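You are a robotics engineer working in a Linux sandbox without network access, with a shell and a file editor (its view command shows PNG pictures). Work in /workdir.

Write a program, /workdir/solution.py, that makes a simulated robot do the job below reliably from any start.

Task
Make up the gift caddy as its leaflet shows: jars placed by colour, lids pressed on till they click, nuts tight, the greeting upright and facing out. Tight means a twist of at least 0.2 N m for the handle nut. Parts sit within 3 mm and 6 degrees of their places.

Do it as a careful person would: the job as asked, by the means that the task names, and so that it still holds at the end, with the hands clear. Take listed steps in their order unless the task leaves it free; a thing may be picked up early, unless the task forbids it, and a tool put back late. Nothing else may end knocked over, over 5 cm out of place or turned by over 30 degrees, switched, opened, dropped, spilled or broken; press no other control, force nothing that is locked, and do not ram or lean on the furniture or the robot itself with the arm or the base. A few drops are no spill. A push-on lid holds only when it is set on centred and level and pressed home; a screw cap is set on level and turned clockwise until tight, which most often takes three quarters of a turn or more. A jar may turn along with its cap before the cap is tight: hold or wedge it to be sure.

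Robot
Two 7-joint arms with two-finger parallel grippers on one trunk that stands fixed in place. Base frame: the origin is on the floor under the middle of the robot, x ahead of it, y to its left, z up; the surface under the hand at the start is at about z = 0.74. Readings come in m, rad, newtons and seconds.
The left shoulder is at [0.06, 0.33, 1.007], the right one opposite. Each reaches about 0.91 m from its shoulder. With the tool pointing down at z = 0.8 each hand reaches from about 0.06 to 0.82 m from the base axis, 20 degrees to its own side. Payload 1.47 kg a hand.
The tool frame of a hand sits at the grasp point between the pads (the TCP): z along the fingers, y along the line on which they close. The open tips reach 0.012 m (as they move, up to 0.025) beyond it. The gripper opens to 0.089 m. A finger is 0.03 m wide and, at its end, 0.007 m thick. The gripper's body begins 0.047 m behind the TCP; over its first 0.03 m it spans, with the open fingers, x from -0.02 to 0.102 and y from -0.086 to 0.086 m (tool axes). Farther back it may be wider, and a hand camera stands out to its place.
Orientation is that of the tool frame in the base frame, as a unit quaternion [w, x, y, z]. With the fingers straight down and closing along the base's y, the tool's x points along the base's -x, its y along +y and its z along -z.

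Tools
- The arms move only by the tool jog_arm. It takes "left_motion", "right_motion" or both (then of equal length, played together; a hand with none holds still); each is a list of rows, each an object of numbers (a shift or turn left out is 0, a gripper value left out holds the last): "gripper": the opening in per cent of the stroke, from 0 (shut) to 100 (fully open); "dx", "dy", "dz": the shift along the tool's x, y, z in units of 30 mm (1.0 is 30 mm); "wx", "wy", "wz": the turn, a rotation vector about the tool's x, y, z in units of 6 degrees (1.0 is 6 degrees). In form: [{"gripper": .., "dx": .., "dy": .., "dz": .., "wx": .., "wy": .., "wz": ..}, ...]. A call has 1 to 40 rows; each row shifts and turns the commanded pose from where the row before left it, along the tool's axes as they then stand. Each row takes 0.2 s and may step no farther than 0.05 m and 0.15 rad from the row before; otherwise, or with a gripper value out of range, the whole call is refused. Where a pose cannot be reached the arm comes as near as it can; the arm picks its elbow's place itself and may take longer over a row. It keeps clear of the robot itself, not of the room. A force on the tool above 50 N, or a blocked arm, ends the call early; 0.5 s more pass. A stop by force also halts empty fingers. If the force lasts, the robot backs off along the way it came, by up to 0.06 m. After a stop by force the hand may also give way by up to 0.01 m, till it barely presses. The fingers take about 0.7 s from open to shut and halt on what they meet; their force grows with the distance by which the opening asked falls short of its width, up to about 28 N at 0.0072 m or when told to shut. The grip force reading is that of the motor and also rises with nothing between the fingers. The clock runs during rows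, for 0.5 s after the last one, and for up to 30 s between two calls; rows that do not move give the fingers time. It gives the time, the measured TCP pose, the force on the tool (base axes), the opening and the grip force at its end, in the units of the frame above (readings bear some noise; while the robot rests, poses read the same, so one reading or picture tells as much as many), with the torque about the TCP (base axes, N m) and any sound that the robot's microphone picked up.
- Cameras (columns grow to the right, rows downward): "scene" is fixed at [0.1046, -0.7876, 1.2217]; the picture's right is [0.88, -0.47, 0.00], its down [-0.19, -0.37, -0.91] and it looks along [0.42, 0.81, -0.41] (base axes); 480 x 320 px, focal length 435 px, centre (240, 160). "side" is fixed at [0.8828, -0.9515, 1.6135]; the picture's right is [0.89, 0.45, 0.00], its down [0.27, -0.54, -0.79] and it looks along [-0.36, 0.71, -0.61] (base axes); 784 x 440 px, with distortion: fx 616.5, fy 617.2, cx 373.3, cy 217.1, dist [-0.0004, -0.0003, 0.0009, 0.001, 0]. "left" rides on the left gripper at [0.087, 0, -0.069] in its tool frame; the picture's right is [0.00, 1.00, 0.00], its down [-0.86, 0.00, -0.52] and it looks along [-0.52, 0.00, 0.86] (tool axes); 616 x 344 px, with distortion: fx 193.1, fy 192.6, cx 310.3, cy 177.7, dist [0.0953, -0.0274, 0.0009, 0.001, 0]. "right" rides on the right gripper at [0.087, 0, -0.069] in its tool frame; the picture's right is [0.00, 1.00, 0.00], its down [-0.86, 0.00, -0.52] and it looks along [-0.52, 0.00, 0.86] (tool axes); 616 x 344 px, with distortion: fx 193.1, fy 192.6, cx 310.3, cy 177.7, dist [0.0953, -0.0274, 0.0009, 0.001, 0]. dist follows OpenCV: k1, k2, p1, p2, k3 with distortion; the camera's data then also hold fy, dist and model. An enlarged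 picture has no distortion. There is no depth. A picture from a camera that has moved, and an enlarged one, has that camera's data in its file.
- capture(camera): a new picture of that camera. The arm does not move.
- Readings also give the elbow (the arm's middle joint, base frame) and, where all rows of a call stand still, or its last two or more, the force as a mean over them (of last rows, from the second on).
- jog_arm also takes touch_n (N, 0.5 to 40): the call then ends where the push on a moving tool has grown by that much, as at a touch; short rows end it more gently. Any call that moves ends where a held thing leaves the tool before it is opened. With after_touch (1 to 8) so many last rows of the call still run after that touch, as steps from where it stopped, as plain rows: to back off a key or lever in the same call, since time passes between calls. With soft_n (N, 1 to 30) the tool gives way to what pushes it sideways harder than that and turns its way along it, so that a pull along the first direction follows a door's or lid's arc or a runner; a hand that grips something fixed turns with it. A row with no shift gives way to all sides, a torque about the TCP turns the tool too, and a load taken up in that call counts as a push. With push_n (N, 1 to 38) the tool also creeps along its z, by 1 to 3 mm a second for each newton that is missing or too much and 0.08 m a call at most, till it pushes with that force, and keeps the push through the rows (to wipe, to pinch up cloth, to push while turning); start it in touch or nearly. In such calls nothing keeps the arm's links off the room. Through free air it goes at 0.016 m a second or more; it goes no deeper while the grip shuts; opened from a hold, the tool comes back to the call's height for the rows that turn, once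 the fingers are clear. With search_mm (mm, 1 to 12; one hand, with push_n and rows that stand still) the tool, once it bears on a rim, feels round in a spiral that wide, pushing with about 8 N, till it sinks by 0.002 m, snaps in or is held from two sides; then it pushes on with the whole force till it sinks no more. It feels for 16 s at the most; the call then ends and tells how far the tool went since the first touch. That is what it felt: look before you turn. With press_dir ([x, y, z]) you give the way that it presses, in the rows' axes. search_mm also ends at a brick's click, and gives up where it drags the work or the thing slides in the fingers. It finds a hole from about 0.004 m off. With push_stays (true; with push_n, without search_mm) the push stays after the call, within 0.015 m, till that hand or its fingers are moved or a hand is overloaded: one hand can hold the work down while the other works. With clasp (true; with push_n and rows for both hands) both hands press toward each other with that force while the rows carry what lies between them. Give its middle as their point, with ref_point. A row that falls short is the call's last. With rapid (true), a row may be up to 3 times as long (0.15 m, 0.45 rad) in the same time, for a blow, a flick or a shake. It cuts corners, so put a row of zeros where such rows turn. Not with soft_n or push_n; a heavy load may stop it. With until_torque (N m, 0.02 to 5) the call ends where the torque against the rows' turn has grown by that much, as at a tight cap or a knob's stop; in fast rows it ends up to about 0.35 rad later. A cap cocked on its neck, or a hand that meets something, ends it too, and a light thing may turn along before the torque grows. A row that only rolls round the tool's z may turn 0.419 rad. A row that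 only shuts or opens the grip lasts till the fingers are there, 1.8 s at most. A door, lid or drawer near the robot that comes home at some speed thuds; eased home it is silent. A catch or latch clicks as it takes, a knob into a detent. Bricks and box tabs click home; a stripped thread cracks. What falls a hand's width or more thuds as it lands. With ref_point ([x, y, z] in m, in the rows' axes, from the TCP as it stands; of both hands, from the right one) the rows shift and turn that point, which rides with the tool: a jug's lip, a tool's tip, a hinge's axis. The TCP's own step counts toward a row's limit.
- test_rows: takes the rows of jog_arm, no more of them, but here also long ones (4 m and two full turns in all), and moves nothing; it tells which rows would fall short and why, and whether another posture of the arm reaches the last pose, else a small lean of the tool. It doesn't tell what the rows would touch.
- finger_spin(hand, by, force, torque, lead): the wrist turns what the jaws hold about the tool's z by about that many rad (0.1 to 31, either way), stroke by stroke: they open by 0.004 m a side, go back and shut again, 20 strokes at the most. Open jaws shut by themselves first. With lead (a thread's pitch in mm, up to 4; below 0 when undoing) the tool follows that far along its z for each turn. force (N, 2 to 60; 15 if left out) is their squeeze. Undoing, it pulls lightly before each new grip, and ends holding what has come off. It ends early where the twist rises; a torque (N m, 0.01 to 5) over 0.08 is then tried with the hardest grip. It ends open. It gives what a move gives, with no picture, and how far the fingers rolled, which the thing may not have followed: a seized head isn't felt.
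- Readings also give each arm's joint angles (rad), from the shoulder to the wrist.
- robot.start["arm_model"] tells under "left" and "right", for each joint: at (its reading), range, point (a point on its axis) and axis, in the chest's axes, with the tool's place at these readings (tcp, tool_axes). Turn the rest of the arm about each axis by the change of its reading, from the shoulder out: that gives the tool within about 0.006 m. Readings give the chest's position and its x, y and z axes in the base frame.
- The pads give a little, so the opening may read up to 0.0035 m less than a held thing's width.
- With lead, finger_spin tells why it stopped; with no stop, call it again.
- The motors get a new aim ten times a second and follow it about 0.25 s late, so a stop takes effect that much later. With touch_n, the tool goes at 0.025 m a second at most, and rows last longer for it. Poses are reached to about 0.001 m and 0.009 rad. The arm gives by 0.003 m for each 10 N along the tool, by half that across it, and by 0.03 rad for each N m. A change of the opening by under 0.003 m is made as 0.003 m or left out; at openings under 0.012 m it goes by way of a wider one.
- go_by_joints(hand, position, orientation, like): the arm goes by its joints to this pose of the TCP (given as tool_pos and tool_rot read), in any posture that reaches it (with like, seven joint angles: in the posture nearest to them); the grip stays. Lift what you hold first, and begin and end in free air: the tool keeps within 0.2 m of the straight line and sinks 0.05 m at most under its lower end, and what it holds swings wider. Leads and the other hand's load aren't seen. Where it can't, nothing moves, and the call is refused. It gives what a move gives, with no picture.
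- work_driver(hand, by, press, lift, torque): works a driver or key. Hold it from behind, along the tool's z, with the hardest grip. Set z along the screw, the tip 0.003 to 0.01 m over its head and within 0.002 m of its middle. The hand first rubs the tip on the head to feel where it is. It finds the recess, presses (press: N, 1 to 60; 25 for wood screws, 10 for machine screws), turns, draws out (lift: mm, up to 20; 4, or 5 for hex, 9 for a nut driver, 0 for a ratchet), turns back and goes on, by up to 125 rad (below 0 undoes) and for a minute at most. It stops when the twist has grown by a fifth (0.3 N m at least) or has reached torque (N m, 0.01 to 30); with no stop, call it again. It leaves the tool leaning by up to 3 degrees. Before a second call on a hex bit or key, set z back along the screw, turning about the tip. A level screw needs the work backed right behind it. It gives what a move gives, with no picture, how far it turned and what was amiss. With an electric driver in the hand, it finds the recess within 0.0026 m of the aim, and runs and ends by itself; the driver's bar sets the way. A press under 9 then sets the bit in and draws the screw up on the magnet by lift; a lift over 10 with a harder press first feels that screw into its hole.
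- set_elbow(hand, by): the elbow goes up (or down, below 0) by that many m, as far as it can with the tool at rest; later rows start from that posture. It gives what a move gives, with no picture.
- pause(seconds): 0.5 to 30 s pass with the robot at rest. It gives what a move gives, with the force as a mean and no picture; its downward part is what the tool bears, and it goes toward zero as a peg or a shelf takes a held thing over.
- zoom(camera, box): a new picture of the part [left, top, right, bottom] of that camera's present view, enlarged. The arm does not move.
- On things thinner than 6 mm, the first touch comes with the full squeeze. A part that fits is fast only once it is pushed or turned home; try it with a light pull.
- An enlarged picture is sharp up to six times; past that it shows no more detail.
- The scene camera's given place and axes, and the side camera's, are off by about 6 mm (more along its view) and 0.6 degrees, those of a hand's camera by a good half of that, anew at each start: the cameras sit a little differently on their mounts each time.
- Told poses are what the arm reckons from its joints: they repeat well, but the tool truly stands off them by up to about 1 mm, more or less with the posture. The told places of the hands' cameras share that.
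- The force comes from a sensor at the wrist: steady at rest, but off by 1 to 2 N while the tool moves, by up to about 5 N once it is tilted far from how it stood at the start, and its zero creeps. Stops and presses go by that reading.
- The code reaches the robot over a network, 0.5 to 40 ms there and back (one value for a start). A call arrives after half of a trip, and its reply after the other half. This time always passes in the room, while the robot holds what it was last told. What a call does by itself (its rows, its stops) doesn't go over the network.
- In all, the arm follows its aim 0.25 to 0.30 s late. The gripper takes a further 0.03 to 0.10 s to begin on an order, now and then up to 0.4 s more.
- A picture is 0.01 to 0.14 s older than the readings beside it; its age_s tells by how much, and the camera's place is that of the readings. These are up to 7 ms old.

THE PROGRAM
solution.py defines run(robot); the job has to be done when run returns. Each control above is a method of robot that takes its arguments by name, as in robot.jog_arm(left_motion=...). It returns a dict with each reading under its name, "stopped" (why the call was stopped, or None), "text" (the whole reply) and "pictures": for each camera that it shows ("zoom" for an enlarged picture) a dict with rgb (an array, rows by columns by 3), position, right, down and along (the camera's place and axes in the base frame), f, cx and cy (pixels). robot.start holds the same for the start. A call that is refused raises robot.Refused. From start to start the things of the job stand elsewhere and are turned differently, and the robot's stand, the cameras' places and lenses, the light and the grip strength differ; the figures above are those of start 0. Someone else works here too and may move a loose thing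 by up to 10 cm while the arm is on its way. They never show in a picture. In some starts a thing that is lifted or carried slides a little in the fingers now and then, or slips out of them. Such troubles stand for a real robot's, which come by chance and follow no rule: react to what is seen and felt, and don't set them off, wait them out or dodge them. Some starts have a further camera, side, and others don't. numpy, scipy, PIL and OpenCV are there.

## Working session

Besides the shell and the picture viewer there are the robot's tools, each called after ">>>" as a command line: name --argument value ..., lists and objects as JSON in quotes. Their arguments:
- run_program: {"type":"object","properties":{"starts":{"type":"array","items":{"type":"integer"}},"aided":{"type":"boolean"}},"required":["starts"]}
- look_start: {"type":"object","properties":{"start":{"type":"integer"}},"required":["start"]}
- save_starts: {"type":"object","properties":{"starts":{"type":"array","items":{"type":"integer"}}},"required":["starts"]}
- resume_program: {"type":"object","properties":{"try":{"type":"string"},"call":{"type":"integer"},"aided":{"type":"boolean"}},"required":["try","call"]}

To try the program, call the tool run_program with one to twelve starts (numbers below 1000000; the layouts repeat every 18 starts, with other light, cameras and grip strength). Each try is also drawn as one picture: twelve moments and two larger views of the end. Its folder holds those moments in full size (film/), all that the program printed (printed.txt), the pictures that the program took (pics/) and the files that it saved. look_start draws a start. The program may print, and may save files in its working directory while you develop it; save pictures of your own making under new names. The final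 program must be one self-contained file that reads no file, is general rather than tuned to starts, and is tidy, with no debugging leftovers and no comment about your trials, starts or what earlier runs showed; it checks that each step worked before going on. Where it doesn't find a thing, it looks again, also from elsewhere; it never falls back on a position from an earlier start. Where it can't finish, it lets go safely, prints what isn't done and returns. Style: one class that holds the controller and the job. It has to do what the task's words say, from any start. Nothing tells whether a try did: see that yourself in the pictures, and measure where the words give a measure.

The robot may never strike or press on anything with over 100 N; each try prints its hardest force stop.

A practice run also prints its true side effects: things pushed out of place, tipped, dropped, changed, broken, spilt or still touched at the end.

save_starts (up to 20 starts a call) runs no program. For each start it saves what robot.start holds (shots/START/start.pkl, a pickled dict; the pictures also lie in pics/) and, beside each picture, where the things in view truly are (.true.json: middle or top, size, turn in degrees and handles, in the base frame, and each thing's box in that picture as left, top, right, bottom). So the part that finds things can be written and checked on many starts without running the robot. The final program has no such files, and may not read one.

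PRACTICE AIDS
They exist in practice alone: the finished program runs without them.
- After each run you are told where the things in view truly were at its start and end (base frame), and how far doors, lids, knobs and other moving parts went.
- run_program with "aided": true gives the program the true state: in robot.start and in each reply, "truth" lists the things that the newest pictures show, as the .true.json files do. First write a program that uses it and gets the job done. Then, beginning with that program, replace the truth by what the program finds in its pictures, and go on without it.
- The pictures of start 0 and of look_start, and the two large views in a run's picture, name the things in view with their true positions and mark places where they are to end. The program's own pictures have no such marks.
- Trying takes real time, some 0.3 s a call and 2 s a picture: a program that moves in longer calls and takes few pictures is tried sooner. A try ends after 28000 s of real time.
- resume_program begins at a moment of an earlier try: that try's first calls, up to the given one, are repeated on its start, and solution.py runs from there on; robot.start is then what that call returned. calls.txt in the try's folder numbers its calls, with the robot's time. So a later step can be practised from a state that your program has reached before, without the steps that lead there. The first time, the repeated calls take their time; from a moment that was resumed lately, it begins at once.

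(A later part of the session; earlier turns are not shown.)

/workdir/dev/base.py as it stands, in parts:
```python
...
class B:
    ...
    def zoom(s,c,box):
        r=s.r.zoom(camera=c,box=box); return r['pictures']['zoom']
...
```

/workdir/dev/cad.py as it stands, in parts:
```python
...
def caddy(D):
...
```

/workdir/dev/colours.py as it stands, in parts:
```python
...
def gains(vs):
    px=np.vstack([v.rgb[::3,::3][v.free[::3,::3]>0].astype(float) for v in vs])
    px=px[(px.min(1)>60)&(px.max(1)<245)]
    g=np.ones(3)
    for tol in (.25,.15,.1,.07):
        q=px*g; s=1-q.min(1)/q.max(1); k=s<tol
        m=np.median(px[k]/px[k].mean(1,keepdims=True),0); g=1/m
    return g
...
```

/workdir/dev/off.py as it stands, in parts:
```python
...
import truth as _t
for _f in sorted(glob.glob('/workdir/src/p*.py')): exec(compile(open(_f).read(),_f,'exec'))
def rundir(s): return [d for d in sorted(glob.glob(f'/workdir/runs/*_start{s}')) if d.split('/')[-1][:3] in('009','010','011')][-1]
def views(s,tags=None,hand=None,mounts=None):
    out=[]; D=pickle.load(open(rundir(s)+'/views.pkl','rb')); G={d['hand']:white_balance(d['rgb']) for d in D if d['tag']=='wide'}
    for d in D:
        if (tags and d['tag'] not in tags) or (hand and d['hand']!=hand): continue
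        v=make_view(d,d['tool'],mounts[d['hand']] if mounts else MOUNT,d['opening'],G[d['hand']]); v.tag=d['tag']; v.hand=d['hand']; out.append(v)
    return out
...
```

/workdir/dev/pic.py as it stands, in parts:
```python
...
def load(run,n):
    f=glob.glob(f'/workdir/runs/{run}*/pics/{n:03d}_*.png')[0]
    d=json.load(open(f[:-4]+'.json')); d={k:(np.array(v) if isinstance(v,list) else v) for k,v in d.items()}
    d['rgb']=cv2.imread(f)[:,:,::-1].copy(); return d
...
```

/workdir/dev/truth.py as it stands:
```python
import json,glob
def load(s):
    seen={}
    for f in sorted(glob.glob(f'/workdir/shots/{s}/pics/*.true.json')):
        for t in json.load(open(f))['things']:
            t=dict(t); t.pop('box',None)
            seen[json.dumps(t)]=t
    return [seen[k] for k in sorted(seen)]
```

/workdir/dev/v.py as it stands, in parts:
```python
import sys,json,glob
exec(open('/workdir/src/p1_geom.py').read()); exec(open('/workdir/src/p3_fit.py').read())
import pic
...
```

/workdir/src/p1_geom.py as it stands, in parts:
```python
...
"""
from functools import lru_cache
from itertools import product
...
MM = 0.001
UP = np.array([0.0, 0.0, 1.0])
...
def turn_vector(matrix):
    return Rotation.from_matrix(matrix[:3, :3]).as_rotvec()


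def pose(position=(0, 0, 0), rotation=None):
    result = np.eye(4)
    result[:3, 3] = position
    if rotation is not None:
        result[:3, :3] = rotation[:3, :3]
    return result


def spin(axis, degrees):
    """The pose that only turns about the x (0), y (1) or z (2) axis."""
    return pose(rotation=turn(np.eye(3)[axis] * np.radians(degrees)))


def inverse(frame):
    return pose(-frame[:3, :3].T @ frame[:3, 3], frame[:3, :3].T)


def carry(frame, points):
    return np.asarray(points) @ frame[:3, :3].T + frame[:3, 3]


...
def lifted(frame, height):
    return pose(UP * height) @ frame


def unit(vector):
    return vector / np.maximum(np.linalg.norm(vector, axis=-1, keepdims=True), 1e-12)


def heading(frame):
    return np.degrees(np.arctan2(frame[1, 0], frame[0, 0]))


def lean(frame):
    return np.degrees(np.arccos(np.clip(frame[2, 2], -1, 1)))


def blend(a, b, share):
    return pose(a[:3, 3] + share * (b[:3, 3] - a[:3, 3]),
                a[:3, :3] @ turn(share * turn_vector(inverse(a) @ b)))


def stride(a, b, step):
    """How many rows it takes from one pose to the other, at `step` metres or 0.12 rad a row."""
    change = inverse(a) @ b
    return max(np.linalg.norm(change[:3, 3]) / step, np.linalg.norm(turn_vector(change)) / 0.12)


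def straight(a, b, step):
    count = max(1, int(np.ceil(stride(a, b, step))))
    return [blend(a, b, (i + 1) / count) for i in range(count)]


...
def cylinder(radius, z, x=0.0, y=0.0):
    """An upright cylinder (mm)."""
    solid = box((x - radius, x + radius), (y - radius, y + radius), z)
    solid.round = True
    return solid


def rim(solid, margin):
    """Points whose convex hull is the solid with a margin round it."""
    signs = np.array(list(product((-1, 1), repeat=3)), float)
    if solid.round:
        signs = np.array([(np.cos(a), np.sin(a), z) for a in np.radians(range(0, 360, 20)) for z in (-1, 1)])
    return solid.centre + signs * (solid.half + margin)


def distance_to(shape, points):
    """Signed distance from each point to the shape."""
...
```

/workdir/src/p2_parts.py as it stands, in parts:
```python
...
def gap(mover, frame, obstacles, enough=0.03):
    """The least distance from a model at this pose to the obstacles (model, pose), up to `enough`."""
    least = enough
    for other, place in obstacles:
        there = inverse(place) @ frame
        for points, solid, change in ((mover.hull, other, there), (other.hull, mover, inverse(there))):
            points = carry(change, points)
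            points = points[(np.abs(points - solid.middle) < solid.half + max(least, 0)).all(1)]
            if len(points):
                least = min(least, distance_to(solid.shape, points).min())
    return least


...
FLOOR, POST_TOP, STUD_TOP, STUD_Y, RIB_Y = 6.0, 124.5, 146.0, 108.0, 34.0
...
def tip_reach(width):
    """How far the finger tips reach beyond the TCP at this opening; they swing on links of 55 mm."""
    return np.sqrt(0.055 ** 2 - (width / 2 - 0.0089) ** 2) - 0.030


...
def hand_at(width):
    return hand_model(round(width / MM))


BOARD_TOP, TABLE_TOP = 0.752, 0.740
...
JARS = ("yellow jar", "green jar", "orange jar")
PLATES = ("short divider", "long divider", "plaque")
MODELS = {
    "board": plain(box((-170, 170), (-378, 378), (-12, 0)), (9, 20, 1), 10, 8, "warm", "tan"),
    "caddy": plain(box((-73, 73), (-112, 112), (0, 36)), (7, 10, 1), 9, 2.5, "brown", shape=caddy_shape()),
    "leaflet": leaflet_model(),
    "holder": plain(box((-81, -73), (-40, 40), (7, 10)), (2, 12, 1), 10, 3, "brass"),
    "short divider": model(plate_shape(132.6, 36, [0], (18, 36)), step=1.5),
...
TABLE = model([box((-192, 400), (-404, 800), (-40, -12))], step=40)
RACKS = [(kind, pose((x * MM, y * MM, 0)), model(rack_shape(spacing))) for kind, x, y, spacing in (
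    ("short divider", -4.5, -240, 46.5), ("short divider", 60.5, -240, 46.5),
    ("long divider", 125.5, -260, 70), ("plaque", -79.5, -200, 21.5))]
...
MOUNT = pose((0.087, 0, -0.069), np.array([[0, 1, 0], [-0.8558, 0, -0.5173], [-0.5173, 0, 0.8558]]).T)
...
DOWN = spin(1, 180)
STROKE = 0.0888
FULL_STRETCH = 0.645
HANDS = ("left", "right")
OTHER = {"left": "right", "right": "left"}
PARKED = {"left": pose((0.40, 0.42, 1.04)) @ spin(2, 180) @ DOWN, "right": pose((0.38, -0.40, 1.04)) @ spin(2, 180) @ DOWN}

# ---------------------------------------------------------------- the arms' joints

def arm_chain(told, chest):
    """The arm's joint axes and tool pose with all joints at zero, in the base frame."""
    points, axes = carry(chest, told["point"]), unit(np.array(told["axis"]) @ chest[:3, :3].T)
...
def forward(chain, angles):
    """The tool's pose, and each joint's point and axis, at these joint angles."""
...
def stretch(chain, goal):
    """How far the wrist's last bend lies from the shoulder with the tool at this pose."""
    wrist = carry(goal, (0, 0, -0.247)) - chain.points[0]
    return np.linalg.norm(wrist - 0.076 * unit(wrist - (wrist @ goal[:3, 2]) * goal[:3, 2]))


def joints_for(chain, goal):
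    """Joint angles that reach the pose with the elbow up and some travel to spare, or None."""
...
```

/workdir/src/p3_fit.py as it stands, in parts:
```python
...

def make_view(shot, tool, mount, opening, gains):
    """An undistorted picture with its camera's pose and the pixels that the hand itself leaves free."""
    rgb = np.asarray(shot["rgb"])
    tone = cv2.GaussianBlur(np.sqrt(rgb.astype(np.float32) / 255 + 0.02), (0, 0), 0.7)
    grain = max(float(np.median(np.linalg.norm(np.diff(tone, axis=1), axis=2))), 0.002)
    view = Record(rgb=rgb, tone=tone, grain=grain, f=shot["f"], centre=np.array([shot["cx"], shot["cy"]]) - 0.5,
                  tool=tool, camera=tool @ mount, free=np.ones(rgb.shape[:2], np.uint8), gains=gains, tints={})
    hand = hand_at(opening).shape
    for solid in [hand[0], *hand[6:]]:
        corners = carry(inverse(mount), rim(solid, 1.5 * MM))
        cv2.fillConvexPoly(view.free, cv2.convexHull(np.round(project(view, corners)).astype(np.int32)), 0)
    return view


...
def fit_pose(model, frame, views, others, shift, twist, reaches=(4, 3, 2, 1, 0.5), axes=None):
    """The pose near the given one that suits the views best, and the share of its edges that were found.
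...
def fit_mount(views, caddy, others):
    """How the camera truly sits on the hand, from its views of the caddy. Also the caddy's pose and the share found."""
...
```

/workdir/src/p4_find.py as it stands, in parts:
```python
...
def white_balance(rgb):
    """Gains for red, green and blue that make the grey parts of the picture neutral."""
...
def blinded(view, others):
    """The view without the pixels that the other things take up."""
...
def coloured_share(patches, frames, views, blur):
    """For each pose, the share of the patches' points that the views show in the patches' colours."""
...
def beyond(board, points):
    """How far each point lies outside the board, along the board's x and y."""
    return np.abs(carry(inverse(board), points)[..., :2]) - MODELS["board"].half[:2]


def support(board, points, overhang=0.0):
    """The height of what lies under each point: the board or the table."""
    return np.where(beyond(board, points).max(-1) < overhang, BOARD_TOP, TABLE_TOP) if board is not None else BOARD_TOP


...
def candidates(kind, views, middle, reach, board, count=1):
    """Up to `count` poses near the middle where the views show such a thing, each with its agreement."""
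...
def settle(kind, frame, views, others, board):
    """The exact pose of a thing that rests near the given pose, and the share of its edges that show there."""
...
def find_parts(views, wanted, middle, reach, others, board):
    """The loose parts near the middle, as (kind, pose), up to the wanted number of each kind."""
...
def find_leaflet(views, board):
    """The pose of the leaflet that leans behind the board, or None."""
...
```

```bash
cd /workdir; python3 - <<'E'
s=open('src/p2_parts.py').read()
s=s.replace('''        there = inverse(place) @ frame
        for points''','''        there = inverse(place) @ frame
        if (np.abs(carry(there, mover.middle) - other.middle) - other.half - np.abs(there[:3, :3]) @ mover.half).max() > least:
            continue
        for points''')
s=s.replace('''

# ---------------------------------------------------------------- the arms' joints
''','''SAFE_Z = BOARD_TOP + 0.165
ROUND = (*JARS, "lid", "nut")


def at(x, y, z, yaw=0):
    return pose(np.array([x, y, z]) * MM) @ spin(2, yaw)


# The leaflet's steps: each part's kind, its place in the caddy's frame, and how far (mm) it slides down into it.
CELLS = [(kind, x, y) for kind, y in zip(JARS, (68, 0, -68)) for x in (-34.3, 34.3)]
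LID_Z = FLOOR + 60 - 12
STEPS = [
    [("short divider", at(0, y, FLOOR, 90), 30) for y in (RIB_Y, -RIB_Y)],
    [("long divider", at(0, 0, FLOOR), 36)],
    [(kind, at(x, y, FLOOR), 36) for kind, x, y in CELLS],
    [("lid", at(x, y, LID_Z), 12) for _, x, y in CELLS],
    [("bar", at(0, 0, POST_TOP), STUD_TOP - POST_TOP)],
    [("nut", at(0, y, STUD_TOP), 0) for y in (STUD_Y, -STUD_Y)],
    [("plaque", at(-75.55, 0, 9.7), 27)],
]


# ---------------------------------------------------------------- grasps

@lru_cache(maxsize=None)
def grasps(kind):
    """The ways to hold a thing, best first: the tool's pose in the thing's frame, and the width between the pads.

    Each comes from the height (mm) of the finger tips, their offset along the thing, and the tool's tilt
    about the line on which they close.
    """
    if kind in JARS:
        ways = [(39, 0, 0)] + [(height, 0, side * tilt) for side in (-1, 1) for height, tilt in
                               ((42, 10), (33, 20), (29, 32), (27, 45), (27, 56), (30, 75), (30, 90))]
    elif kind in ("lid", "nut"):
        ways = [(3, 0, 0), (5, 0, 0)] + [(2 + tilt / 4, 0, side * tilt) for side in (-1, 1) for tilt in (10, 20)]
    elif kind == "bar":
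        ways = [(height + abs(tilt) / 4, offset, tilt) for height in (2.5, 6) for offset in (-40, 0, 40, 70)
                for tilt in (0, -10, 10, -20, 20) if height + abs(tilt) / 4 < 9]
    elif kind == "plaque":
        ways = [(29.5 + abs(tilt) / 4, offset, tilt) for offset in (-32, -28, 28, 32) for tilt in (0, -12, 12)]
    else:
        offsets = (0, -20, 20, -38, 38) if kind == "short divider" else (0, -10, 10, -66, 66)
        ways = [(19, offset, tilt) for offset in offsets for tilt in (0, -13, 13, -25, 25, -36, 36)]
    half = MODELS[kind].half
    width, found = 2 * half[0], []
    for (height, offset, tilt), yaw in product(ways, (90, -90) if kind == "plaque" else (90,)):
        frame = at(0, offset, height, yaw) @ spin(1, tilt) @ DOWN @ pose((0, 0, -tip_reach(width)))
        wanted = 40 if kind == "bar" else 0
        cost = abs(tilt) / 15 + abs(offset - wanted) / 30 + abs(height - ways[0][0]) / 8
        if gap(hand_at(width + 0.012), frame, [(MODELS[kind], pose())]) > 0.004:
            found.append(Record(name=len(found), frame=frame, width=width, tilt=tilt, cost=cost))
    return sorted(found, key=lambda grasp: grasp.cost)


def symmetries(kind):
    """The turns about its z that leave a thing as it was."""
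    return [spin(2, yaw) for yaw in range(0, 360, 10 if kind in ROUND else 360 if kind == "plaque" else 180)]


# ---------------------------------------------------------------- the arms' joints
''')
open('src/p2_parts.py','w').write(s)
E
cat > src/p5_control.py <<'E'
# ---------------------------------------------------------------- the controller and the job

class CaddyJob:
    """Drives the two arms through the leaflet's steps. A step that goes wrong raises RuntimeError."""

    def __init__(self, robot):
        self.robot = robot
        self.state = robot.start
        chest = pose(self.state["chest position"])
        self.chains = {hand: arm_chain(self.state["arm_model"][hand], chest) for hand in HANDS}
        self.aim = {hand: self.tool(hand) for hand in HANDS}
        self.aim_exact = dict.fromkeys(HANDS, False)
        self.mount = dict.fromkeys(HANDS, MOUNT)
        self.gains = {}
        self.held = dict.fromkeys(HANDS)
        self.board = Record(name="board", model=MODELS["board"], frame=None)
        self.caddy = Record(name="caddy", model=MODELS["caddy"], frame=None)
        self.leaflet = Record(name="leaflet", model=MODELS["leaflet"], frame=None)
        self.racks = []
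        self.things = []
        self.stances = {}

    # ------------------------------------------------------------ readings and the room

    def tool(self, hand):
        w, x, y, z = self.state[hand + "_tool_rot"]
        return pose(self.state[hand + "_tool_pos"], Rotation.from_quat([x, y, z, w]).as_matrix())

    def opening(self, hand):
        return self.state[hand + "_opening"]

    def joints(self, hand):
        return np.array(self.state[hand + "_joint angles"])

    def supports(self):
        return [] if self.board.frame is None else [(self.board.model, self.board.frame), (TABLE, self.board.frame)]

    def obstacles(self, *without):
        """What stands on the board and the table, as far as it is known."""
        return [(thing.model, thing.frame) for thing in (self.caddy, self.leaflet, *self.racks, *self.things)
                if thing.frame is not None and thing not in without and thing not in self.held.values()]

    def place_caddy(self, frame):
        self.caddy.frame = frame
        for thing in self.things:
            if thing.home is not None:
                thing.frame = frame @ thing.home

    # ------------------------------------------------------------ moving

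    def jog(self, hand, poses, **options):
        """Lead the tool through the poses, one row each. Returns why it stopped, or None."""
        for first in range(0, len(poses), 40):
            rows = []
            for goal in poses[first:first + 40]:
                step = inverse(self.aim[hand]) @ goal
                values = np.r_[step[:3, 3] / 0.03, turn_vector(step) / np.radians(6)].round(7)
                rows.append(dict(zip(("dx", "dy", "dz", "wx", "wy", "wz"), map(float, values))))
                self.aim[hand] = goal
            self.state = self.robot.jog_arm(**{hand + "_motion": rows}, **options)
            if self.state["stopped"] or "push_n" in options:
                self.lose_aim(hand)
            if self.state["stopped"]:
                return self.state["stopped"]
        return None

    def lose_aim(self, hand):
        self.aim[hand], self.aim_exact[hand] = self.tool(hand), False

    def through(self, hand, waypoints, step=0.025):
        """The poses of the rows that lead straight from one waypoint to the next."""
        return [frame for a, b in zip([self.aim[hand], *waypoints], waypoints) for frame in straight(a, b, step)]

    def move(self, hand, *waypoints, step=0.025, settle=3):
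        """Go through free air from waypoint to waypoint, and let the arm come to rest."""
        stopped = self.jog(hand, self.through(hand, waypoints, step) + [waypoints[-1]] * settle)
        if stopped:
            raise RuntimeError(stopped)
        if np.linalg.norm(self.tool(hand)[:3, 3] - waypoints[-1][:3, 3]) > 0.005:
            self.lose_aim(hand)
            raise RuntimeError(f"the {hand} hand fell short")

    def arrive(self, hand, *waypoints):
        """Like move, but with a last step that is too large for the motors to leave out."""
        *way, goal = waypoints
        self.move(hand, *way, lifted(goal, 0.004) @ spin(2, 1.6), goal)

    def set_posture(self, hand, goal, angles):
        """Go by the joints, which also tells the exact pose that the arm is commanded to."""
        x, y, z, w = Rotation.from_matrix(goal[:3, :3]).as_quat()
        try:
            self.state = self.robot.go_by_joints(hand=hand, position=goal[:3, 3].tolist(),
                                                 orientation=[float(v) for v in (w, x, y, z)], like=angles.tolist())
        except self.robot.Refused:
            return
        self.aim[hand], self.aim_exact[hand] = goal, True
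        if self.state["stopped"]:
            self.lose_aim(hand)
            raise RuntimeError(self.state["stopped"])

    def bodies(self, hand):
        """The hand and what it holds, each with its pose in the tool's frame."""
        thing = self.held[hand]
        return [(hand_at(self.opening(hand)), pose())] + ([(thing.model, thing.in_hand)] if thing else [])

    def ladder(self, hand, frame, bodies, back=0.0, level=SAFE_Z):
        """Poses that lead from this one back along the tool and then up, till the bodies are above the level.

        They draw toward the shoulder where the arm needs it. None if it cannot follow.
        """
        chain = self.chains[hand]
        start = frame @ pose((0, 0, -back))
        height = level - min(carry(start @ place, body.hull)[:, 2].min() for body, place in bodies)
        inward = unit((chain.points[0] - frame[:3, 3]) * (1, 1, 0))
        rungs, pull = [frame, start] if back else [frame], 0.0
        for rise in np.linspace(0, height, int(np.ceil(max(height, 0) / 0.02)) + 1)[1:]:
            while stretch(chain, pose(UP * rise + inward * pull) @ start) > FULL_STRETCH - 0.003:
                pull += 0.003
                if pull > rise + 0.01:
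                    return None
            rungs.append(pose(UP * rise + inward * pull) @ start)
        return rungs

    def route(self, hand, goal):
        """Poses that lead to the goal clear of everything: up, across by the joints, and down."""
        chain, other, bodies = self.chains[hand], OTHER[hand], self.bodies(hand)
        obstacles = self.obstacles() + [(hand_at(self.opening(other)), self.tool(other))]
        for level in SAFE_Z + np.array([-0.002, 0.03, 0.06, 0.1]):
            up, down = (self.ladder(hand, end, bodies, level=level) for end in (self.aim[hand], goal))
            end = down and joints_for(chain, down[-1])
            if up is None or end is None:
                continue
            begin = joints_for(chain, up[-1])
            if begin is None or abs(begin[6] - self.joints(hand)[6]) > 2:
                begin = self.joints(hand)
            fine = [forward(chain, begin + (end - begin) * share)[0] for share in np.linspace(0, 1, 25)]
            count = int(np.ceil(24 * max(stride(a, b, 0.04) for a, b in zip(fine, fine[1:])) + 0.01))
            errors = inverse(fine[0]) @ up[-1], inverse(fine[-1]) @ down[-1]
            across = [forward(chain, begin + (end - begin) * share)[0] @ blend(*errors, share)
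                      for share in np.arange(1, count) / count]
            if all(gap(body, frame @ place, obstacles, 0.012) >= 0.012 for frame in across for body, place in bodies):
                return up[1:] + across + down[::-1]
        raise RuntimeError(f"no free way for the {hand} hand")

    def travel(self, hand, goal):
        """Bring the hand to a pose in free air, with the other hand out of the way."""
        if goal is not PARKED[hand]:
            self.park(OTHER[hand])
        angles = joints_for(self.chains[hand], goal)
        if angles is None:
            raise RuntimeError(f"out of the {hand} hand's reach")
        self.move(hand, *self.route(hand, goal), step=0.045)
        if not self.aim_exact[hand] or abs(self.joints(hand)[2]) > 0.3:
            self.set_posture(hand, goal, angles)

    def park(self, hand):
        if stride(self.tool(hand), PARKED[hand], 0.02) > 1:
            self.travel(hand, PARKED[hand])

    def set_grip(self, hand, width):
        percent = float(np.clip(100 * width / STROKE, 0, 100))
        self.state = self.robot.jog_arm(**{hand + "_motion": [{"gripper": percent}, {}]})
        if self.state["stopped"]:
            self.lose_aim(hand)

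E
cat > src/p6_look.py <<'E'
    # ------------------------------------------------------------ looking

    def picture(self, hand, points=None, border=0.012):
        """A picture from the hand's camera, enlarged round the points (base frame) if some are given."""
        lens = self.robot.start["pictures"][hand]
        size = np.array(lens["rgb"].shape[1::-1], float)
        middle, half = size / 2, size / 2
        if points is not None:
            local = carry(inverse(self.tool(hand) @ self.mount[hand]), points)
            flat = np.clip(local[:, :2] / np.maximum(local[:, 2:], 0.02), -1.5, 1.5)
            square = (flat ** 2).sum(1, keepdims=True)
            bent = flat * (1 + lens["dist"][0] * square + lens["dist"][1] * square ** 2)
            pixels = bent * lens["f"] + (lens["cx"], lens["cy"])
            low, high = np.clip([pixels.min(0), pixels.max(0)], 0, size)
            wanted = (high - low) / 2 + border * lens["f"] / max(np.median(local[:, 2]), 0.05)
            half = size / 2 * np.clip((wanted / half).max(), 1 / 5, 1)
            middle = np.clip((low + high) / 2, half, size - half)
        region = [int(round(v)) for v in (*(middle - half), *(middle + half))]
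        shot = self.robot.zoom(camera=hand, box=region)["pictures"]["zoom"]
        if hand not in self.gains:
            self.gains[hand] = white_balance(shot["rgb"])
        axes = Rotation.from_matrix(np.array([shot["right"], shot["down"], shot["along"]]).T).as_matrix()
        tool = pose(self.tool(hand)[:3, 3], axes @ MOUNT[:3, :3].T)
        return make_view(shot, hand, tool, self.mount[hand], self.opening(hand), self.gains[hand])

    def picture_of(self, hand, thing, border=0.012):
        return self.picture(hand, carry(thing.frame, thing.model.hull), border)

    def viewpoints(self, hand, target, distance, pitch):
        """Poses from which the hand's camera faces the target, by their wrist's roll.

        The camera looks straight down at a pitch of 30 degrees, and the tool does at 0.
        """
        inward = unit((self.chains[hand].points[0] - target) * (1, 1, 0))
        found = []
        for yaw in range(0, 360, 20):
            facing = spin(2, yaw) @ spin(1, pitch) @ DOWN
            sight = (facing @ MOUNT)[:3, :3] @ unit(np.array([0, -0.1, 1]))
            for slant in (0.0, 0.2, 0.4):
                frame = pose(target - distance * unit(sight - slant * inward) - facing[:3, :3] @ MOUNT[:3, 3], facing)
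                frame = lifted(frame, max(SAFE_Z + 0.035 - frame[2, 3], 0))
                angles = joints_for(self.chains[hand], frame)
                if angles is not None and abs(angles[6]) < 2.3 and stretch(self.chains[hand], frame) < 0.63 \
                        and gap(hand_at(STROKE), frame, self.obstacles()) >= 0.03:
                    found.append((angles[6], frame))
                    break
        return [frame for _, frame in sorted(found, key=lambda entry: entry[0])]

    def nearer_hand(self, point):
        return min(HANDS, key=lambda hand: np.linalg.norm(self.chains[hand].points[0] - point))

    def look_round(self, hand, target, radius, distance, shares, pitch=0):
        """Pictures of what lies within the radius of the target, from viewpoints at these shares of the wrist's roll."""
        frames = self.viewpoints(hand, target, distance, pitch)
        chosen = [frames[round(share * (len(frames) - 1))] for share in shares] if frames else []
        views = []
        for frame in chosen[::-1] if self.joints(hand)[6] > 0 else chosen:
            self.travel(hand, frame)
            views.append(self.picture(hand, target + rim(cylinder(radius / MM, (0, 30)), 0)))
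        return views

    def overview(self, hand, y, x=0.47):
        """A wide picture from high above the table."""
        facing = spin(2, 180) @ spin(1, 31) @ DOWN
        self.travel(hand, pose(np.array([x, y, 1.17]) - facing[:3, :3] @ MOUNT[:3, 3], facing))
        return self.picture(hand)

    def find_caddy(self, views, middle, reach):
        """Find the caddy anew near the middle. Returns whether it was found."""
        contents = [thing for thing in self.things if thing.home is not None]
        offers = candidates("caddy", views, middle, reach, self.board.frame)
        if not offers or offers[0][1] < 0.3:
            return False
        frame = offers[0][0]
        if self.caddy.frame is not None and frame[:3, 0] @ self.caddy.frame[:3, 0] < 0:
            frame = frame @ spin(2, 180)
        for reaches in ((8, 6, 4), (4, 3, 2, 1)):
            inside = [(thing.model, frame @ thing.home) for thing in contents]
            frame, found = fit_pose(self.caddy.model, frame, views, inside, (10, 10, 0.01), (0.01, 0.01, 4), reaches)
        if found > 0.4:
            self.place_caddy(frame)
        return found > 0.4

    def calibrate(self, hand, views):
        """Learn how the hand's camera truly sits, from views of the caddy. Returns all the views, corrected."""
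        middle = carry(self.caddy.frame, (0, 0, 0.03))
        views = views + self.look_round(hand, middle, 0.12, 0.29, (0.0, 0.5, 1.0), pitch=0)
        views = views + self.look_round(hand, middle, 0.12, 0.29, (0.25, 0.75), pitch=30)
        for _ in range(2):
            self.mount[hand], frame, found = fit_mount(views, self.caddy.frame, self.obstacles(self.caddy))
            for view in views:
                view.camera = view.tool @ self.mount[hand]
            front, back = (coloured_share(MODELS["holder"].painted, np.array([frame @ spin(2, yaw)]), views, MM)[0]
                           for yaw in (0, 180))
            self.place_caddy(frame if front >= back else frame @ spin(2, 180))
            if front >= back:
                break
        print("CAL", hand, found, front, back)
        if found < 0.5 or len(views) < 4:
            raise RuntimeError("the caddy did not show clearly")
        return views

    def survey(self):
        """Find the board, the caddy and the leaflet, and calibrate both cameras."""
        for attempt in range(4):
            try:
                wide = {hand: [self.overview(hand, y + 0.04 * attempt, 0.47 + 0.02 * attempt)]
                        for hand, y in (("right", -0.1), ("left", 0.3))}
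                views = wide["right"] + wide["left"]
                offers = candidates("board", views, np.array([0.55, 0.05]), 0.3, None)
                if not offers or offers[0][1] < 0.6:
                    raise RuntimeError("the board was not found")
                self.board.frame = offers[0][0]
                self.leaflet.frame = find_leaflet(views, self.board.frame)
                if not self.find_caddy(views, self.board.frame[:3, 3], 0.35):
                    raise RuntimeError("the caddy was not found")
                views = [view for hand in HANDS for view in self.calibrate(hand, wide[hand])]
                break
            except RuntimeError as trouble:
                print("Looking again:", trouble)
        else:
            raise RuntimeError("the board and the caddy were not found")
        self.board.frame, _ = fit_pose(self.board.model, self.board.frame, views, self.obstacles(),
                                       (10, 10, 0.01), (0.01, 0.01, 2), (10, 8, 6, 4, 2, 1))
        self.leaflet.frame = find_leaflet(views, self.board.frame)
        self.racks = [Record(name=f"rack {i}", model=model, frame=self.board.frame @ frame)
                      for i, (_, frame, model) in enumerate(RACKS)]
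        kinds = [kind for step in STEPS for kind, _, _ in step]
        self.things = [Record(name=f"{kind} {i}", kind=kind, model=MODELS[kind], frame=None, home=None, views=[])
                       for i, kind in enumerate(kinds)]
        self.take_stock([view for hand in HANDS for view in wide[hand]])

    def take_stock(self, views=()):
        """Find all loose parts afresh, with further looks from elsewhere while some are missing."""
        loose = [thing for thing in self.things if thing.home is None and thing not in self.held.values()]
        views = list(views)
        for pitch, shares in ((30, (0.5,)), (10, (0.2, 0.8)), (0, (0.0, 0.5, 1.0))):
            for hand, y in (("right", -0.27), ("right", -0.03), ("left", 0.2), ("left", 0.42)):
                if self.held[hand] is None:
                    views += self.look_round(hand, carry(self.board.frame, (0.02, y, 0)), 0.2, 0.36, shares, pitch)
            for thing in loose:
                thing.frame, thing.views = None, []
            wanted = Counter(thing.kind for thing in loose)
            found = find_plates(views, wanted, self.racks, self.obstacles())
            others = self.obstacles() + [(MODELS[kind], frame) for kind, frame in found]
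            found += find_parts(views, wanted, carry(self.board.frame, (0, 0.08, 0)), 0.52, others, self.board.frame)
            for kind, frame in found:
                next(thing for thing in loose if thing.kind == kind and thing.frame is None).frame = frame
            if len(found) == len(loose):
                return

    def relocate(self, thing, views):
        """Measure a resting thing where it is believed to be. Returns whether it is there."""
        others = self.obstacles(thing)
        if thing.kind in PLATES:
            frame, found = fit_pose(thing.model, thing.frame, views, others, (1, 4, 0.3), (0.01, 1, 1),
                                    (3, 2, 1, 0.5, 0.3), thing.frame)
        else:
            offers = candidates(thing.kind, [blinded(view, others) for view in views],
                                carry(thing.frame, thing.model.middle), 0.013, self.board.frame)
            if not offers or offers[0][1] < 0.2:
                return False
            frame, found = settle(thing.kind, offers[0][0], views, others, self.board.frame)
        print("SEE", thing.name, round(found, 2), (carry(frame, thing.model.middle) * 1000).round(1), round(lean(frame)))
        if found > 0.4:
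            thing.frame = min((frame @ turned for turned in symmetries(thing.kind)),
                              key=lambda twin: stride(twin, thing.frame, 1.0))
        return found > 0.4

    def sight(self, hand, thing, place, close):
        """Measure the held thing and what it goes into, both in the same pictures."""
        anchor = place.anchor
        views = [self.picture_of(hand, anchor, 0.03)]
        if close:
            both = np.vstack([carry(frame, thing.model.hull) for frame in (self.tool(hand) @ thing.in_hand, self.goal(place))])
            views.append(self.picture(hand, both[carry(inverse(self.tool(hand)), both)[:, 0] > -0.03]))
        tool = views[0].tool
        held, seen = fit_pose(thing.model, tool @ thing.in_hand, views, [], (1.5, 0.4, 0.7), (0.2, 1, 0.2),
                              (4, 3, 2, 1, 0.5, 0.3), tool)
        others = self.obstacles(anchor) + [(thing.model, held)]
        frame, found = fit_pose(anchor.model, anchor.frame, views, others, (3, 3, 0.5), (0.05, 0.05, 1), (4, 3, 2, 1, 0.5, 0.3))
        print("SIGHT", close, round(seen, 2), show(inverse(tool) @ held, thing.in_hand), round(found, 2), show(frame, anchor.frame))
        if close and seen > 0.4:
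            thing.in_hand = inverse(tool) @ held
        if anchor is not self.caddy:
            anchor.frame = frame if found > 0.4 else anchor.frame
        elif found > 0.5:
            self.place_caddy(frame)
        elif not self.find_caddy([self.picture(hand)], anchor.frame[:3, 3], 0.14):
            raise RuntimeError("the caddy is not where it was")

E
cat > src/p7_plan.py <<'E'
    # ------------------------------------------------------------ planning

    @staticmethod
    def goal(place):
        return place.anchor.frame @ place.home

    def stance(self, hand, thing, grasp, frame, slack):
        """The best way for the hand to have this grasp on the thing while it rests at this pose, or None."""
        key = hand, thing.name, grasp.name, frame.tobytes(), slack
        if key in self.stances:
            return self.stances[key]
        chain, obstacles = self.chains[hand], self.obstacles(thing)
        fingers = hand_at(max(grasp.width + slack, 0.0125))
        offers = []
        for turned in symmetries(thing.kind):
            tool = frame @ turned @ grasp.frame
            outward = unit((tool[:3, 3] - 0.247 * tool[:3, 2] - chain.points[0])[:2])
            roll = np.arccos(np.clip(outward @ unit(tool[:2, 0]), -1, 1))
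            if tool[2, 2] < -0.5 and stretch(chain, tool) < FULL_STRETCH:
                cost = (roll / 2) ** 4 + 3 * abs(tool[2, 1]) + max(stretch(chain, tool) - 0.62, 0) * 40
                offers.append((cost, turned, tool))
        best = None
        for cost, turned, tool in sorted(offers, key=lambda offer: offer[0]):
            if best and cost >= best.cost:
                break
            room = gap(fingers, tool, obstacles, 0.009)
            cost += (0.009 - room) * 300
            if room < 0.002 or (best and cost >= best.cost) or gap(fingers, tool, self.supports(), 0.002) < 0.0015:
                continue
            if self.can_leave(hand, tool, fingers, (thing.model, inverse(grasp.frame)), obstacles):
                best = Record(hand=hand, grasp=grasp, turned=turned, cost=cost)
        self.stances[key] = best
        return best

    def can_leave(self, hand, tool, fingers, load, obstacles):
        """Whether the arm reaches this pose and can rise from it, both empty and with its load."""
        empty, loaded = self.ladder(hand, tool, [(fingers, pose())], BACK), self.ladder(hand, tool, [(fingers, pose()), load])
        if empty is None or loaded is None:
            return False
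        for frame in (tool, empty[-1], loaded[-1]):
            angles = joints_for(self.chains[hand], frame)
            if angles is None or abs(angles[6]) > 2.55:
                return False
        drawn_in = [frame for frame in loaded if np.linalg.norm((frame - tool)[:2, 3]) > MM]
        return all(gap(fingers, frame, obstacles, 0.002) >= 0.002 for frame in empty[1:] + loaded[1:]) \
            and all(gap(load[0], frame @ load[1], obstacles, 0.004) >= 0.004 for frame in drawn_in)

    def rests(self, thing):
        """Places where the thing can be put down and taken anew, best first."""
        others = self.obstacles(thing)
        if thing.kind in PLATES:
            return [Record(anchor=rack, home=pose(), entry=0.008) for rack in self.racks
                    if rack.model.half[1] < thing.model.half[1] and gap(thing.model, rack.frame, others) > 0]
        radius = thing.model.half[:2].max()
        spots = np.array([(x, y, 0) for x in np.arange(-0.12, 0.13, 0.03) for y in np.arange(-0.33, 0.58, 0.03)])
        points = carry(self.board.frame, spots)
        room = np.min([distance_to(model.shape, carry(inverse(frame), points + 0.01 * UP)) for model, frame in others], 0)
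        level = np.abs(beyond(self.board.frame, points).max(1)) > thing.model.half[0] + 0.015
        reach = np.linalg.norm(points[:, None] - [chain.points[0] for chain in self.chains.values()], axis=2)
        merit = np.minimum(room, radius + 0.07) - 0.1 * np.abs(reach.min(1) - 0.55) - 0.03 * reach.max(1)
        places, chosen = [], []
        for i in np.argsort(-merit):
            if level[i] and room[i] > thing.model.half[0] + 0.02 and len(chosen) < 8 \
                    and all(np.linalg.norm(points[i] - point) > 0.08 for point in chosen):
                chosen.append(points[i])
                spot = pose(spots[i] + UP * (support(self.board.frame, points[i]) - BOARD_TOP))
                homes = [spot]
                if thing.kind in JARS:
                    homes += [spot @ at(0, 0, 26, yaw) @ spin(1, 90) @ at(0, 0, -30) for yaw in range(0, 360, 90)]
                places += [Record(anchor=self.board, home=home, entry=0.0) for home in homes
                           if gap(thing.model, self.board.frame @ home, others) > 0.015
                           and beyond(self.board.frame, carry(self.board.frame @ home, thing.model.corners)).max(1).prod() > 0]
        return sorted(places, key=lambda place: lean(place.home) > 45)

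    def best_put(self, hand, thing, grasp, place, rests, depth):
        """Where and how to put the held thing, so that it reaches its place after so many rests. None if it cannot."""
        if depth == 0:
            fit = abs(grasp.tilt) <= {"nut": 0, "lid": 10}.get(thing.kind, 90)
            stance = fit and self.stance(hand, thing, grasp, self.goal(place), NARROW)
            return Record(**vars(stance), place=place) if stance else None
        for rest in rests:
            stance = self.stance(hand, thing, grasp, self.goal(rest), WIDE)
            if stance and stance.cost < 4 and self.best_pick(thing, self.goal(rest), place, rests, depth - 1):
                return Record(**vars(stance), place=rest)
        return None

    def best_pick(self, thing, frame, place, rests, depth):
        """How to take the thing from this pose, so that it reaches its place after so many rests. None if it cannot."""
        best, least = None, np.inf
        for grasp, hand in product(grasps(thing.kind), HANDS):
            if grasp.cost < least:
                pick = self.stance(hand, thing, grasp, frame, WIDE)
                put = pick and grasp.cost + pick.cost < least and self.best_put(hand, thing, grasp, place, rests, depth)
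                if put and grasp.cost + pick.cost + put.cost < least:
                    best, least = Record(**vars(pick), put=put, total=grasp.cost + pick.cost + put.cost), grasp.cost + pick.cost + put.cost
        return best

    def choose(self, places):
        """The next thing to take, the place that it is meant for, and how to take it."""
        self.stances = {}
        pairs = [(thing, place) for place in places for thing in self.things
                 if thing.kind == place.kind and thing.home is None and thing.frame is not None]
        pairs.sort(key=lambda pair: (lean(pair[0].frame) > 10, np.linalg.norm((pair[0].frame - self.caddy.frame)[:3, 3])))
        for depth in range(3):
            for thing, place in pairs:
                pick = self.best_pick(thing, thing.frame, place, self.rests(thing) if depth else [], depth)
                if pick:
                    return thing, place, pick
        raise RuntimeError("no part is in reach" if pairs else "a part is missing")

E
python3 - <<'E'
s=open('/workdir/src/p1_geom.py').read()
s=s.replace("from functools import","from collections import Counter\nfrom functools import")
open('/workdir/src/p1_geom.py','w').write(s)
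s=open('/workdir/src/p2_parts.py').read()
s=s.replace('''ROUND = (''','''NARROW, WIDE, BACK = 0.007, 0.012, 0.015  # The fingers' slack in and outside the caddy; how far they back off.
ROUND = (''')
open('/workdir/src/p2_parts.py','w').write(s)
s=open('/workdir/src/p3_fit.py').read()
s=s.replace("def make_view(shot, tool,","def make_view(shot, hand, tool,").replace("    hand = hand_at(opening).shape\n    for solid in [hand[0], *hand[6:]]:","    body = hand_at(opening).shape\n    for solid in [body[0], *body[6:]]:").replace("tool=tool, camera=","hand=hand, tool=tool, camera=")
open('/workdir/src/p3_fit.py','w').write(s)
s=open('/workdir/src/p4_find.py').read()
s+='''def find_plates(views, wanted, racks, others):
    """The plates that stand in the racks, as (kind, pose), up to the wanted number of each kind."""
    offers = []
    for rack, kind in product(racks, PLATES):
        if wanted.get(kind) and rack.model.half[1] < MODELS[kind].half[1] and (kind == "plaque") == (rack is racks[-1]):
            frame, found = fit_pose(MODELS[kind], rack.frame, views, others, (1, 4, 0.01), (0.01, 0.01, 1),
                                    (3, 2, 1, 0.5), rack.frame)
            offers.append((found, kind, frame))
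    found = []
    for share, kind, frame in sorted(offers, key=lambda offer: -offer[0]):
        if share > 0.5 and sum(kind == other for other, _ in found) < wanted[kind] \\
                and gap(MODELS[kind], frame, [(MODELS[other], place) for other, place in found]) > 0:
            found.append((kind, frame))
    return found


'''
open('/workdir/src/p4_find.py','w').write(s)
s=open('/workdir/dev/off.py').read()
s=s.replace("for _f in sorted(glob.glob('/workdir/src/p*.py')): exec(compile(open(_f).read(),_f,'exec'))","open('/tmp/all.py','w').write(''.join(open(_f).read() for _f in sorted(glob.glob('/workdir/src/p*.py'))))\nexec(compile(open('/tmp/all.py').read(),'/tmp/all.py','exec'))").replace("make_view(d,d['tool']","make_view(d,d['hand'],d['tool']")
open('/workdir/dev/off.py','w').write(s)
E
cd dev; cat > plan.py <<'E'
from off import *
M=pickle.load(open('mounts.pkl','rb')); W=pickle.load(open('world.pkl','rb')); L=pickle.load(open('leaf.pkl','rb'))
def job(s):
    j=CaddyJob(Record(start=pickle.load(open(f'/workdir/shots/{s}/start.pkl','rb'))))
    j.board.frame=b=M[s]['board']; j.caddy.frame=M[s]['leftcaddy']; j.leaflet.frame=L[s]
    j.racks=[Record(name=f'rack {i}',model=m,frame=b@f) for i,(_,f,m) in enumerate(RACKS)]
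    j.things=[Record(name=f'{k} {i}',kind=k,model=MODELS[k],frame=f,home=None,views=[]) for i,(k,f) in enumerate(W[s]+[(k,b@f) for k,f,_ in RACKS])]
    return j
if __name__=='__main__':
  for s in map(int,sys.argv[1:]):
    j=job(s); t0=time.time(); out=f'{s}:'
    for step in STEPS:
        places=[Record(name=i,kind=k,anchor=j.caddy,home=h,entry=e*MM) for i,(k,h,e) in enumerate(step)]; out+=' | '+step[0][0][:3]
        while places:
            try: thing,place,p=j.choose(places)
            except RuntimeError as e: out+=f' FAIL{[p.name for p in places]}'; break
            g=p.grasp; out+=f" {p.hand[0]}{g.tilt or ''}"+(f'({p.total:.0f})' if p.total>4 else '')
            thing.frame=j.goal(p.put.place)@p.put.turned@inverse(p.turned)
            if p.put.place is place: thing.home=inverse(j.caddy.frame)@thing.frame; places.remove(place)
            else: out+='>rest'+('L' if lean(thing.frame)>45 else '')
            if time.time()-t0>200: out+='SLOW'; break
    print(out,round(time.time()-t0),'s',flush=True)
E
(python3 plan.py 0 1 2 3 4 5 6 7 8 > /tmp/a.txt 2>&1 & python3 plan.py 9 10 11 12 13 14 15 16 17 > /tmp/b.txt 2>&1; wait); cat /tmp/a.txt /tmp/b.txt
```

```text
0: | sho r l | lon r13 | yel l l l l l l90(8)>restL l-32(4)>rest l-10 | lid r l l r l l | bar r | nut r l | pla FAIL[0] 13 s
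1: | sho r36 l | lon r36>rest l13 | yel l l10 l l10 l l10(4) | lid l l l l l l | bar l | nut l l | pla FAIL[0] 6 s
2: | sho l l | lon l13 | yel l l l l l l45(5)>rest l-10 | lid l l l l l l | bar r | nut l FAIL[1] | pla FAIL[0] 7 s
3: | sho l l | lon r13 | yel l l l l l l-10 | lid l l l l l r10 | bar r | nut l r | pla FAIL[0] 6 s
4: | sho r l | lon r13 | yel l l l l l l-10 | lid r l l r l l | bar r | nut r r | pla FAIL[0] 6 s
5: | sho l r | lon r13 | yel l l l l l l | lid r l l r l l-10 | bar l | nut l l10>rest l | pla FAIL[0] 6 s
6: | sho r l | lon r13 | yel l l l l l l45(6)>rest l-10 | lid l l l l l l | bar r | nut l r | pla FAIL[0] 7 s
7: | sho r r | lon r13 | yel l l l l l l45(5)>rest l-10 | lid r l l l l l | bar l | nut r r | pla FAIL[0] 7 s
8: | sho r r | lon r13 | yel l l l l l l-10 | lid r l l r l l | bar r | nut l r20>rest l | pla FAIL[0] 7 s
9: | sho r l | lon r13 | yel l l l l l90(7)>restL l56(6)>rest l l90(7)>restL l56(6)>rest l-10 | lid r l l l l l | bar r | nut l r10>rest l | pla FAIL[0] 21 s
10: | sho r r | lon r13 | yel l l l l l l-10 | lid r l l l l l | bar l | nut l r | pla FAIL[0] 6 s
11: | sho r r | lon r13 | yel l l l l l l45(5)>rest l-10 | lid r l l l l l | bar r | nut l r20>rest l | pla FAIL[0] 7 s
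12: | sho r r | lon r13 | yel l l l l l l45(6)>rest l-10 | lid r l l l l l | bar r | nut l r | pla FAIL[0] 6 s
13: | sho r r | lon r13 | yel l l l l l l56(7)>rest l-10 | lid l l l l l l10 | bar r20(5) | nut r r>rest l | pla FAIL[0] 7 s
14: | sho l l | lon l13 | yel l l l l l l-10 | lid l l l l l l | bar r | nut l l | pla FAIL[0] 6 s
15: | sho r l | lon r13 | yel l l l l l l45(5)>rest l | lid r l l r l l-10 | bar r | nut l l | pla FAIL[0] 8 s
16: | sho r l | lon r13 | yel l l l l l l90(8)>restL l-32(4)>rest l-10 | lid r l l l l l | bar r | nut r r | pla FAIL[0] 13 s
17: | sho r r25 | lon r25>rest r13 | yel l l l l10 l l10 | lid l l l l l l | bar l | nut l FAIL[1] | pla FAIL[0] 7 s
```

```bash
cd /workdir/dev; cat > t.py <<'E'
from plan import *
j=job(0); c=j.caddy.frame
lids=[(MODELS['lid'],c@h) for k,h,e in STEPS[3]]; jars=[(MODELS[k],c@h) for k,h,e in STEPS[2]]; bar=[(MODELS['bar'],c@STEPS[4][0][1])]
for g in grasps('plaque')[:24:3]:
    t=c@STEPS[6][0][1]@g.frame; f=hand_at(.0125)
    print(g.tilt,(g.frame[:3,3]*1e3).round(),[round(gap(f,t,o)*1e3,1) for o in ([(MODELS['caddy'],c)],lids,jars,bar)])
for s in (2,17):
    j=job(s); c=j.caddy.frame; print(c[:3,3],heading(c))
    for k,h,e in STEPS[5]:
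        t=c@h@grasps('nut')[0].frame; print(s,t[:3,3].round(3),[round(stretch(j.chains[x],t),3) for x in HANDS])
    for t in j.things:
        if t.kind=='nut': print(t.frame[:3,3].round(3),lean(t.frame),(inverse(j.board.frame)@t.frame)[:3,3].round(3))
E
python3 t.py
```

```text
0 [ -0. -28.  54.] [np.float64(2.5), np.float64(2.0), np.float64(3.0), np.float64(5.0)]
0 [-0. 28. 54.] [np.float64(2.5), np.float64(2.0), np.float64(3.0), np.float64(5.0)]
0 [-0. 32. 54.] [np.float64(2.5), np.float64(4.6), np.float64(5.6), np.float64(5.0)]
-12 [ -0. -23.  57.] [np.float64(2.5), np.float64(-0.7), np.float64(1.4), np.float64(5.0)]
-12 [-0. 23. 57.] [np.float64(2.5), np.float64(-0.7), np.float64(1.4), np.float64(5.0)]
12 [ 0. 23. 57.] [np.float64(2.5), np.float64(-0.7), np.float64(1.4), np.float64(5.0)]
12 [  0. -27.  57.] [np.float64(2.6), np.float64(1.5), np.float64(3.9), np.float64(5.0)]
-12 [-0. 37. 57.] [np.float64(2.6), np.float64(3.8), np.float64(6.5), np.float64(5.0)]
[0.52445277 0.12046595 0.75199657] 0.044683476977436
2 [0.525 0.228 0.926] [np.float64(0.433), np.float64(0.671)]
2 [0.525 0.012 0.926] [np.float64(0.515), np.float64(0.528)]
[ 0.359 -0.093  0.752] 4.3020365476210884e-05 [-0.135 -0.213 -0.   ]
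[ 0.314 -0.177  0.74 ] 6.0569809861490934e-05 [-0.18  -0.297 -0.012]
[0.6478914  0.11096654 0.75199404] 90.66620906833242
17 [0.54  0.11  0.926] [np.float64(0.482), np.float64(0.599)]
17 [0.756 0.112 0.926] [np.float64(0.674), np.float64(0.767)]
[ 0.506 -0.147  0.752] 4.535459047277713e-05 [-0.139 -0.266 -0.   ]
[ 0.509 -0.265  0.747] 36.154052666633 [-0.137 -0.384 -0.005]
```

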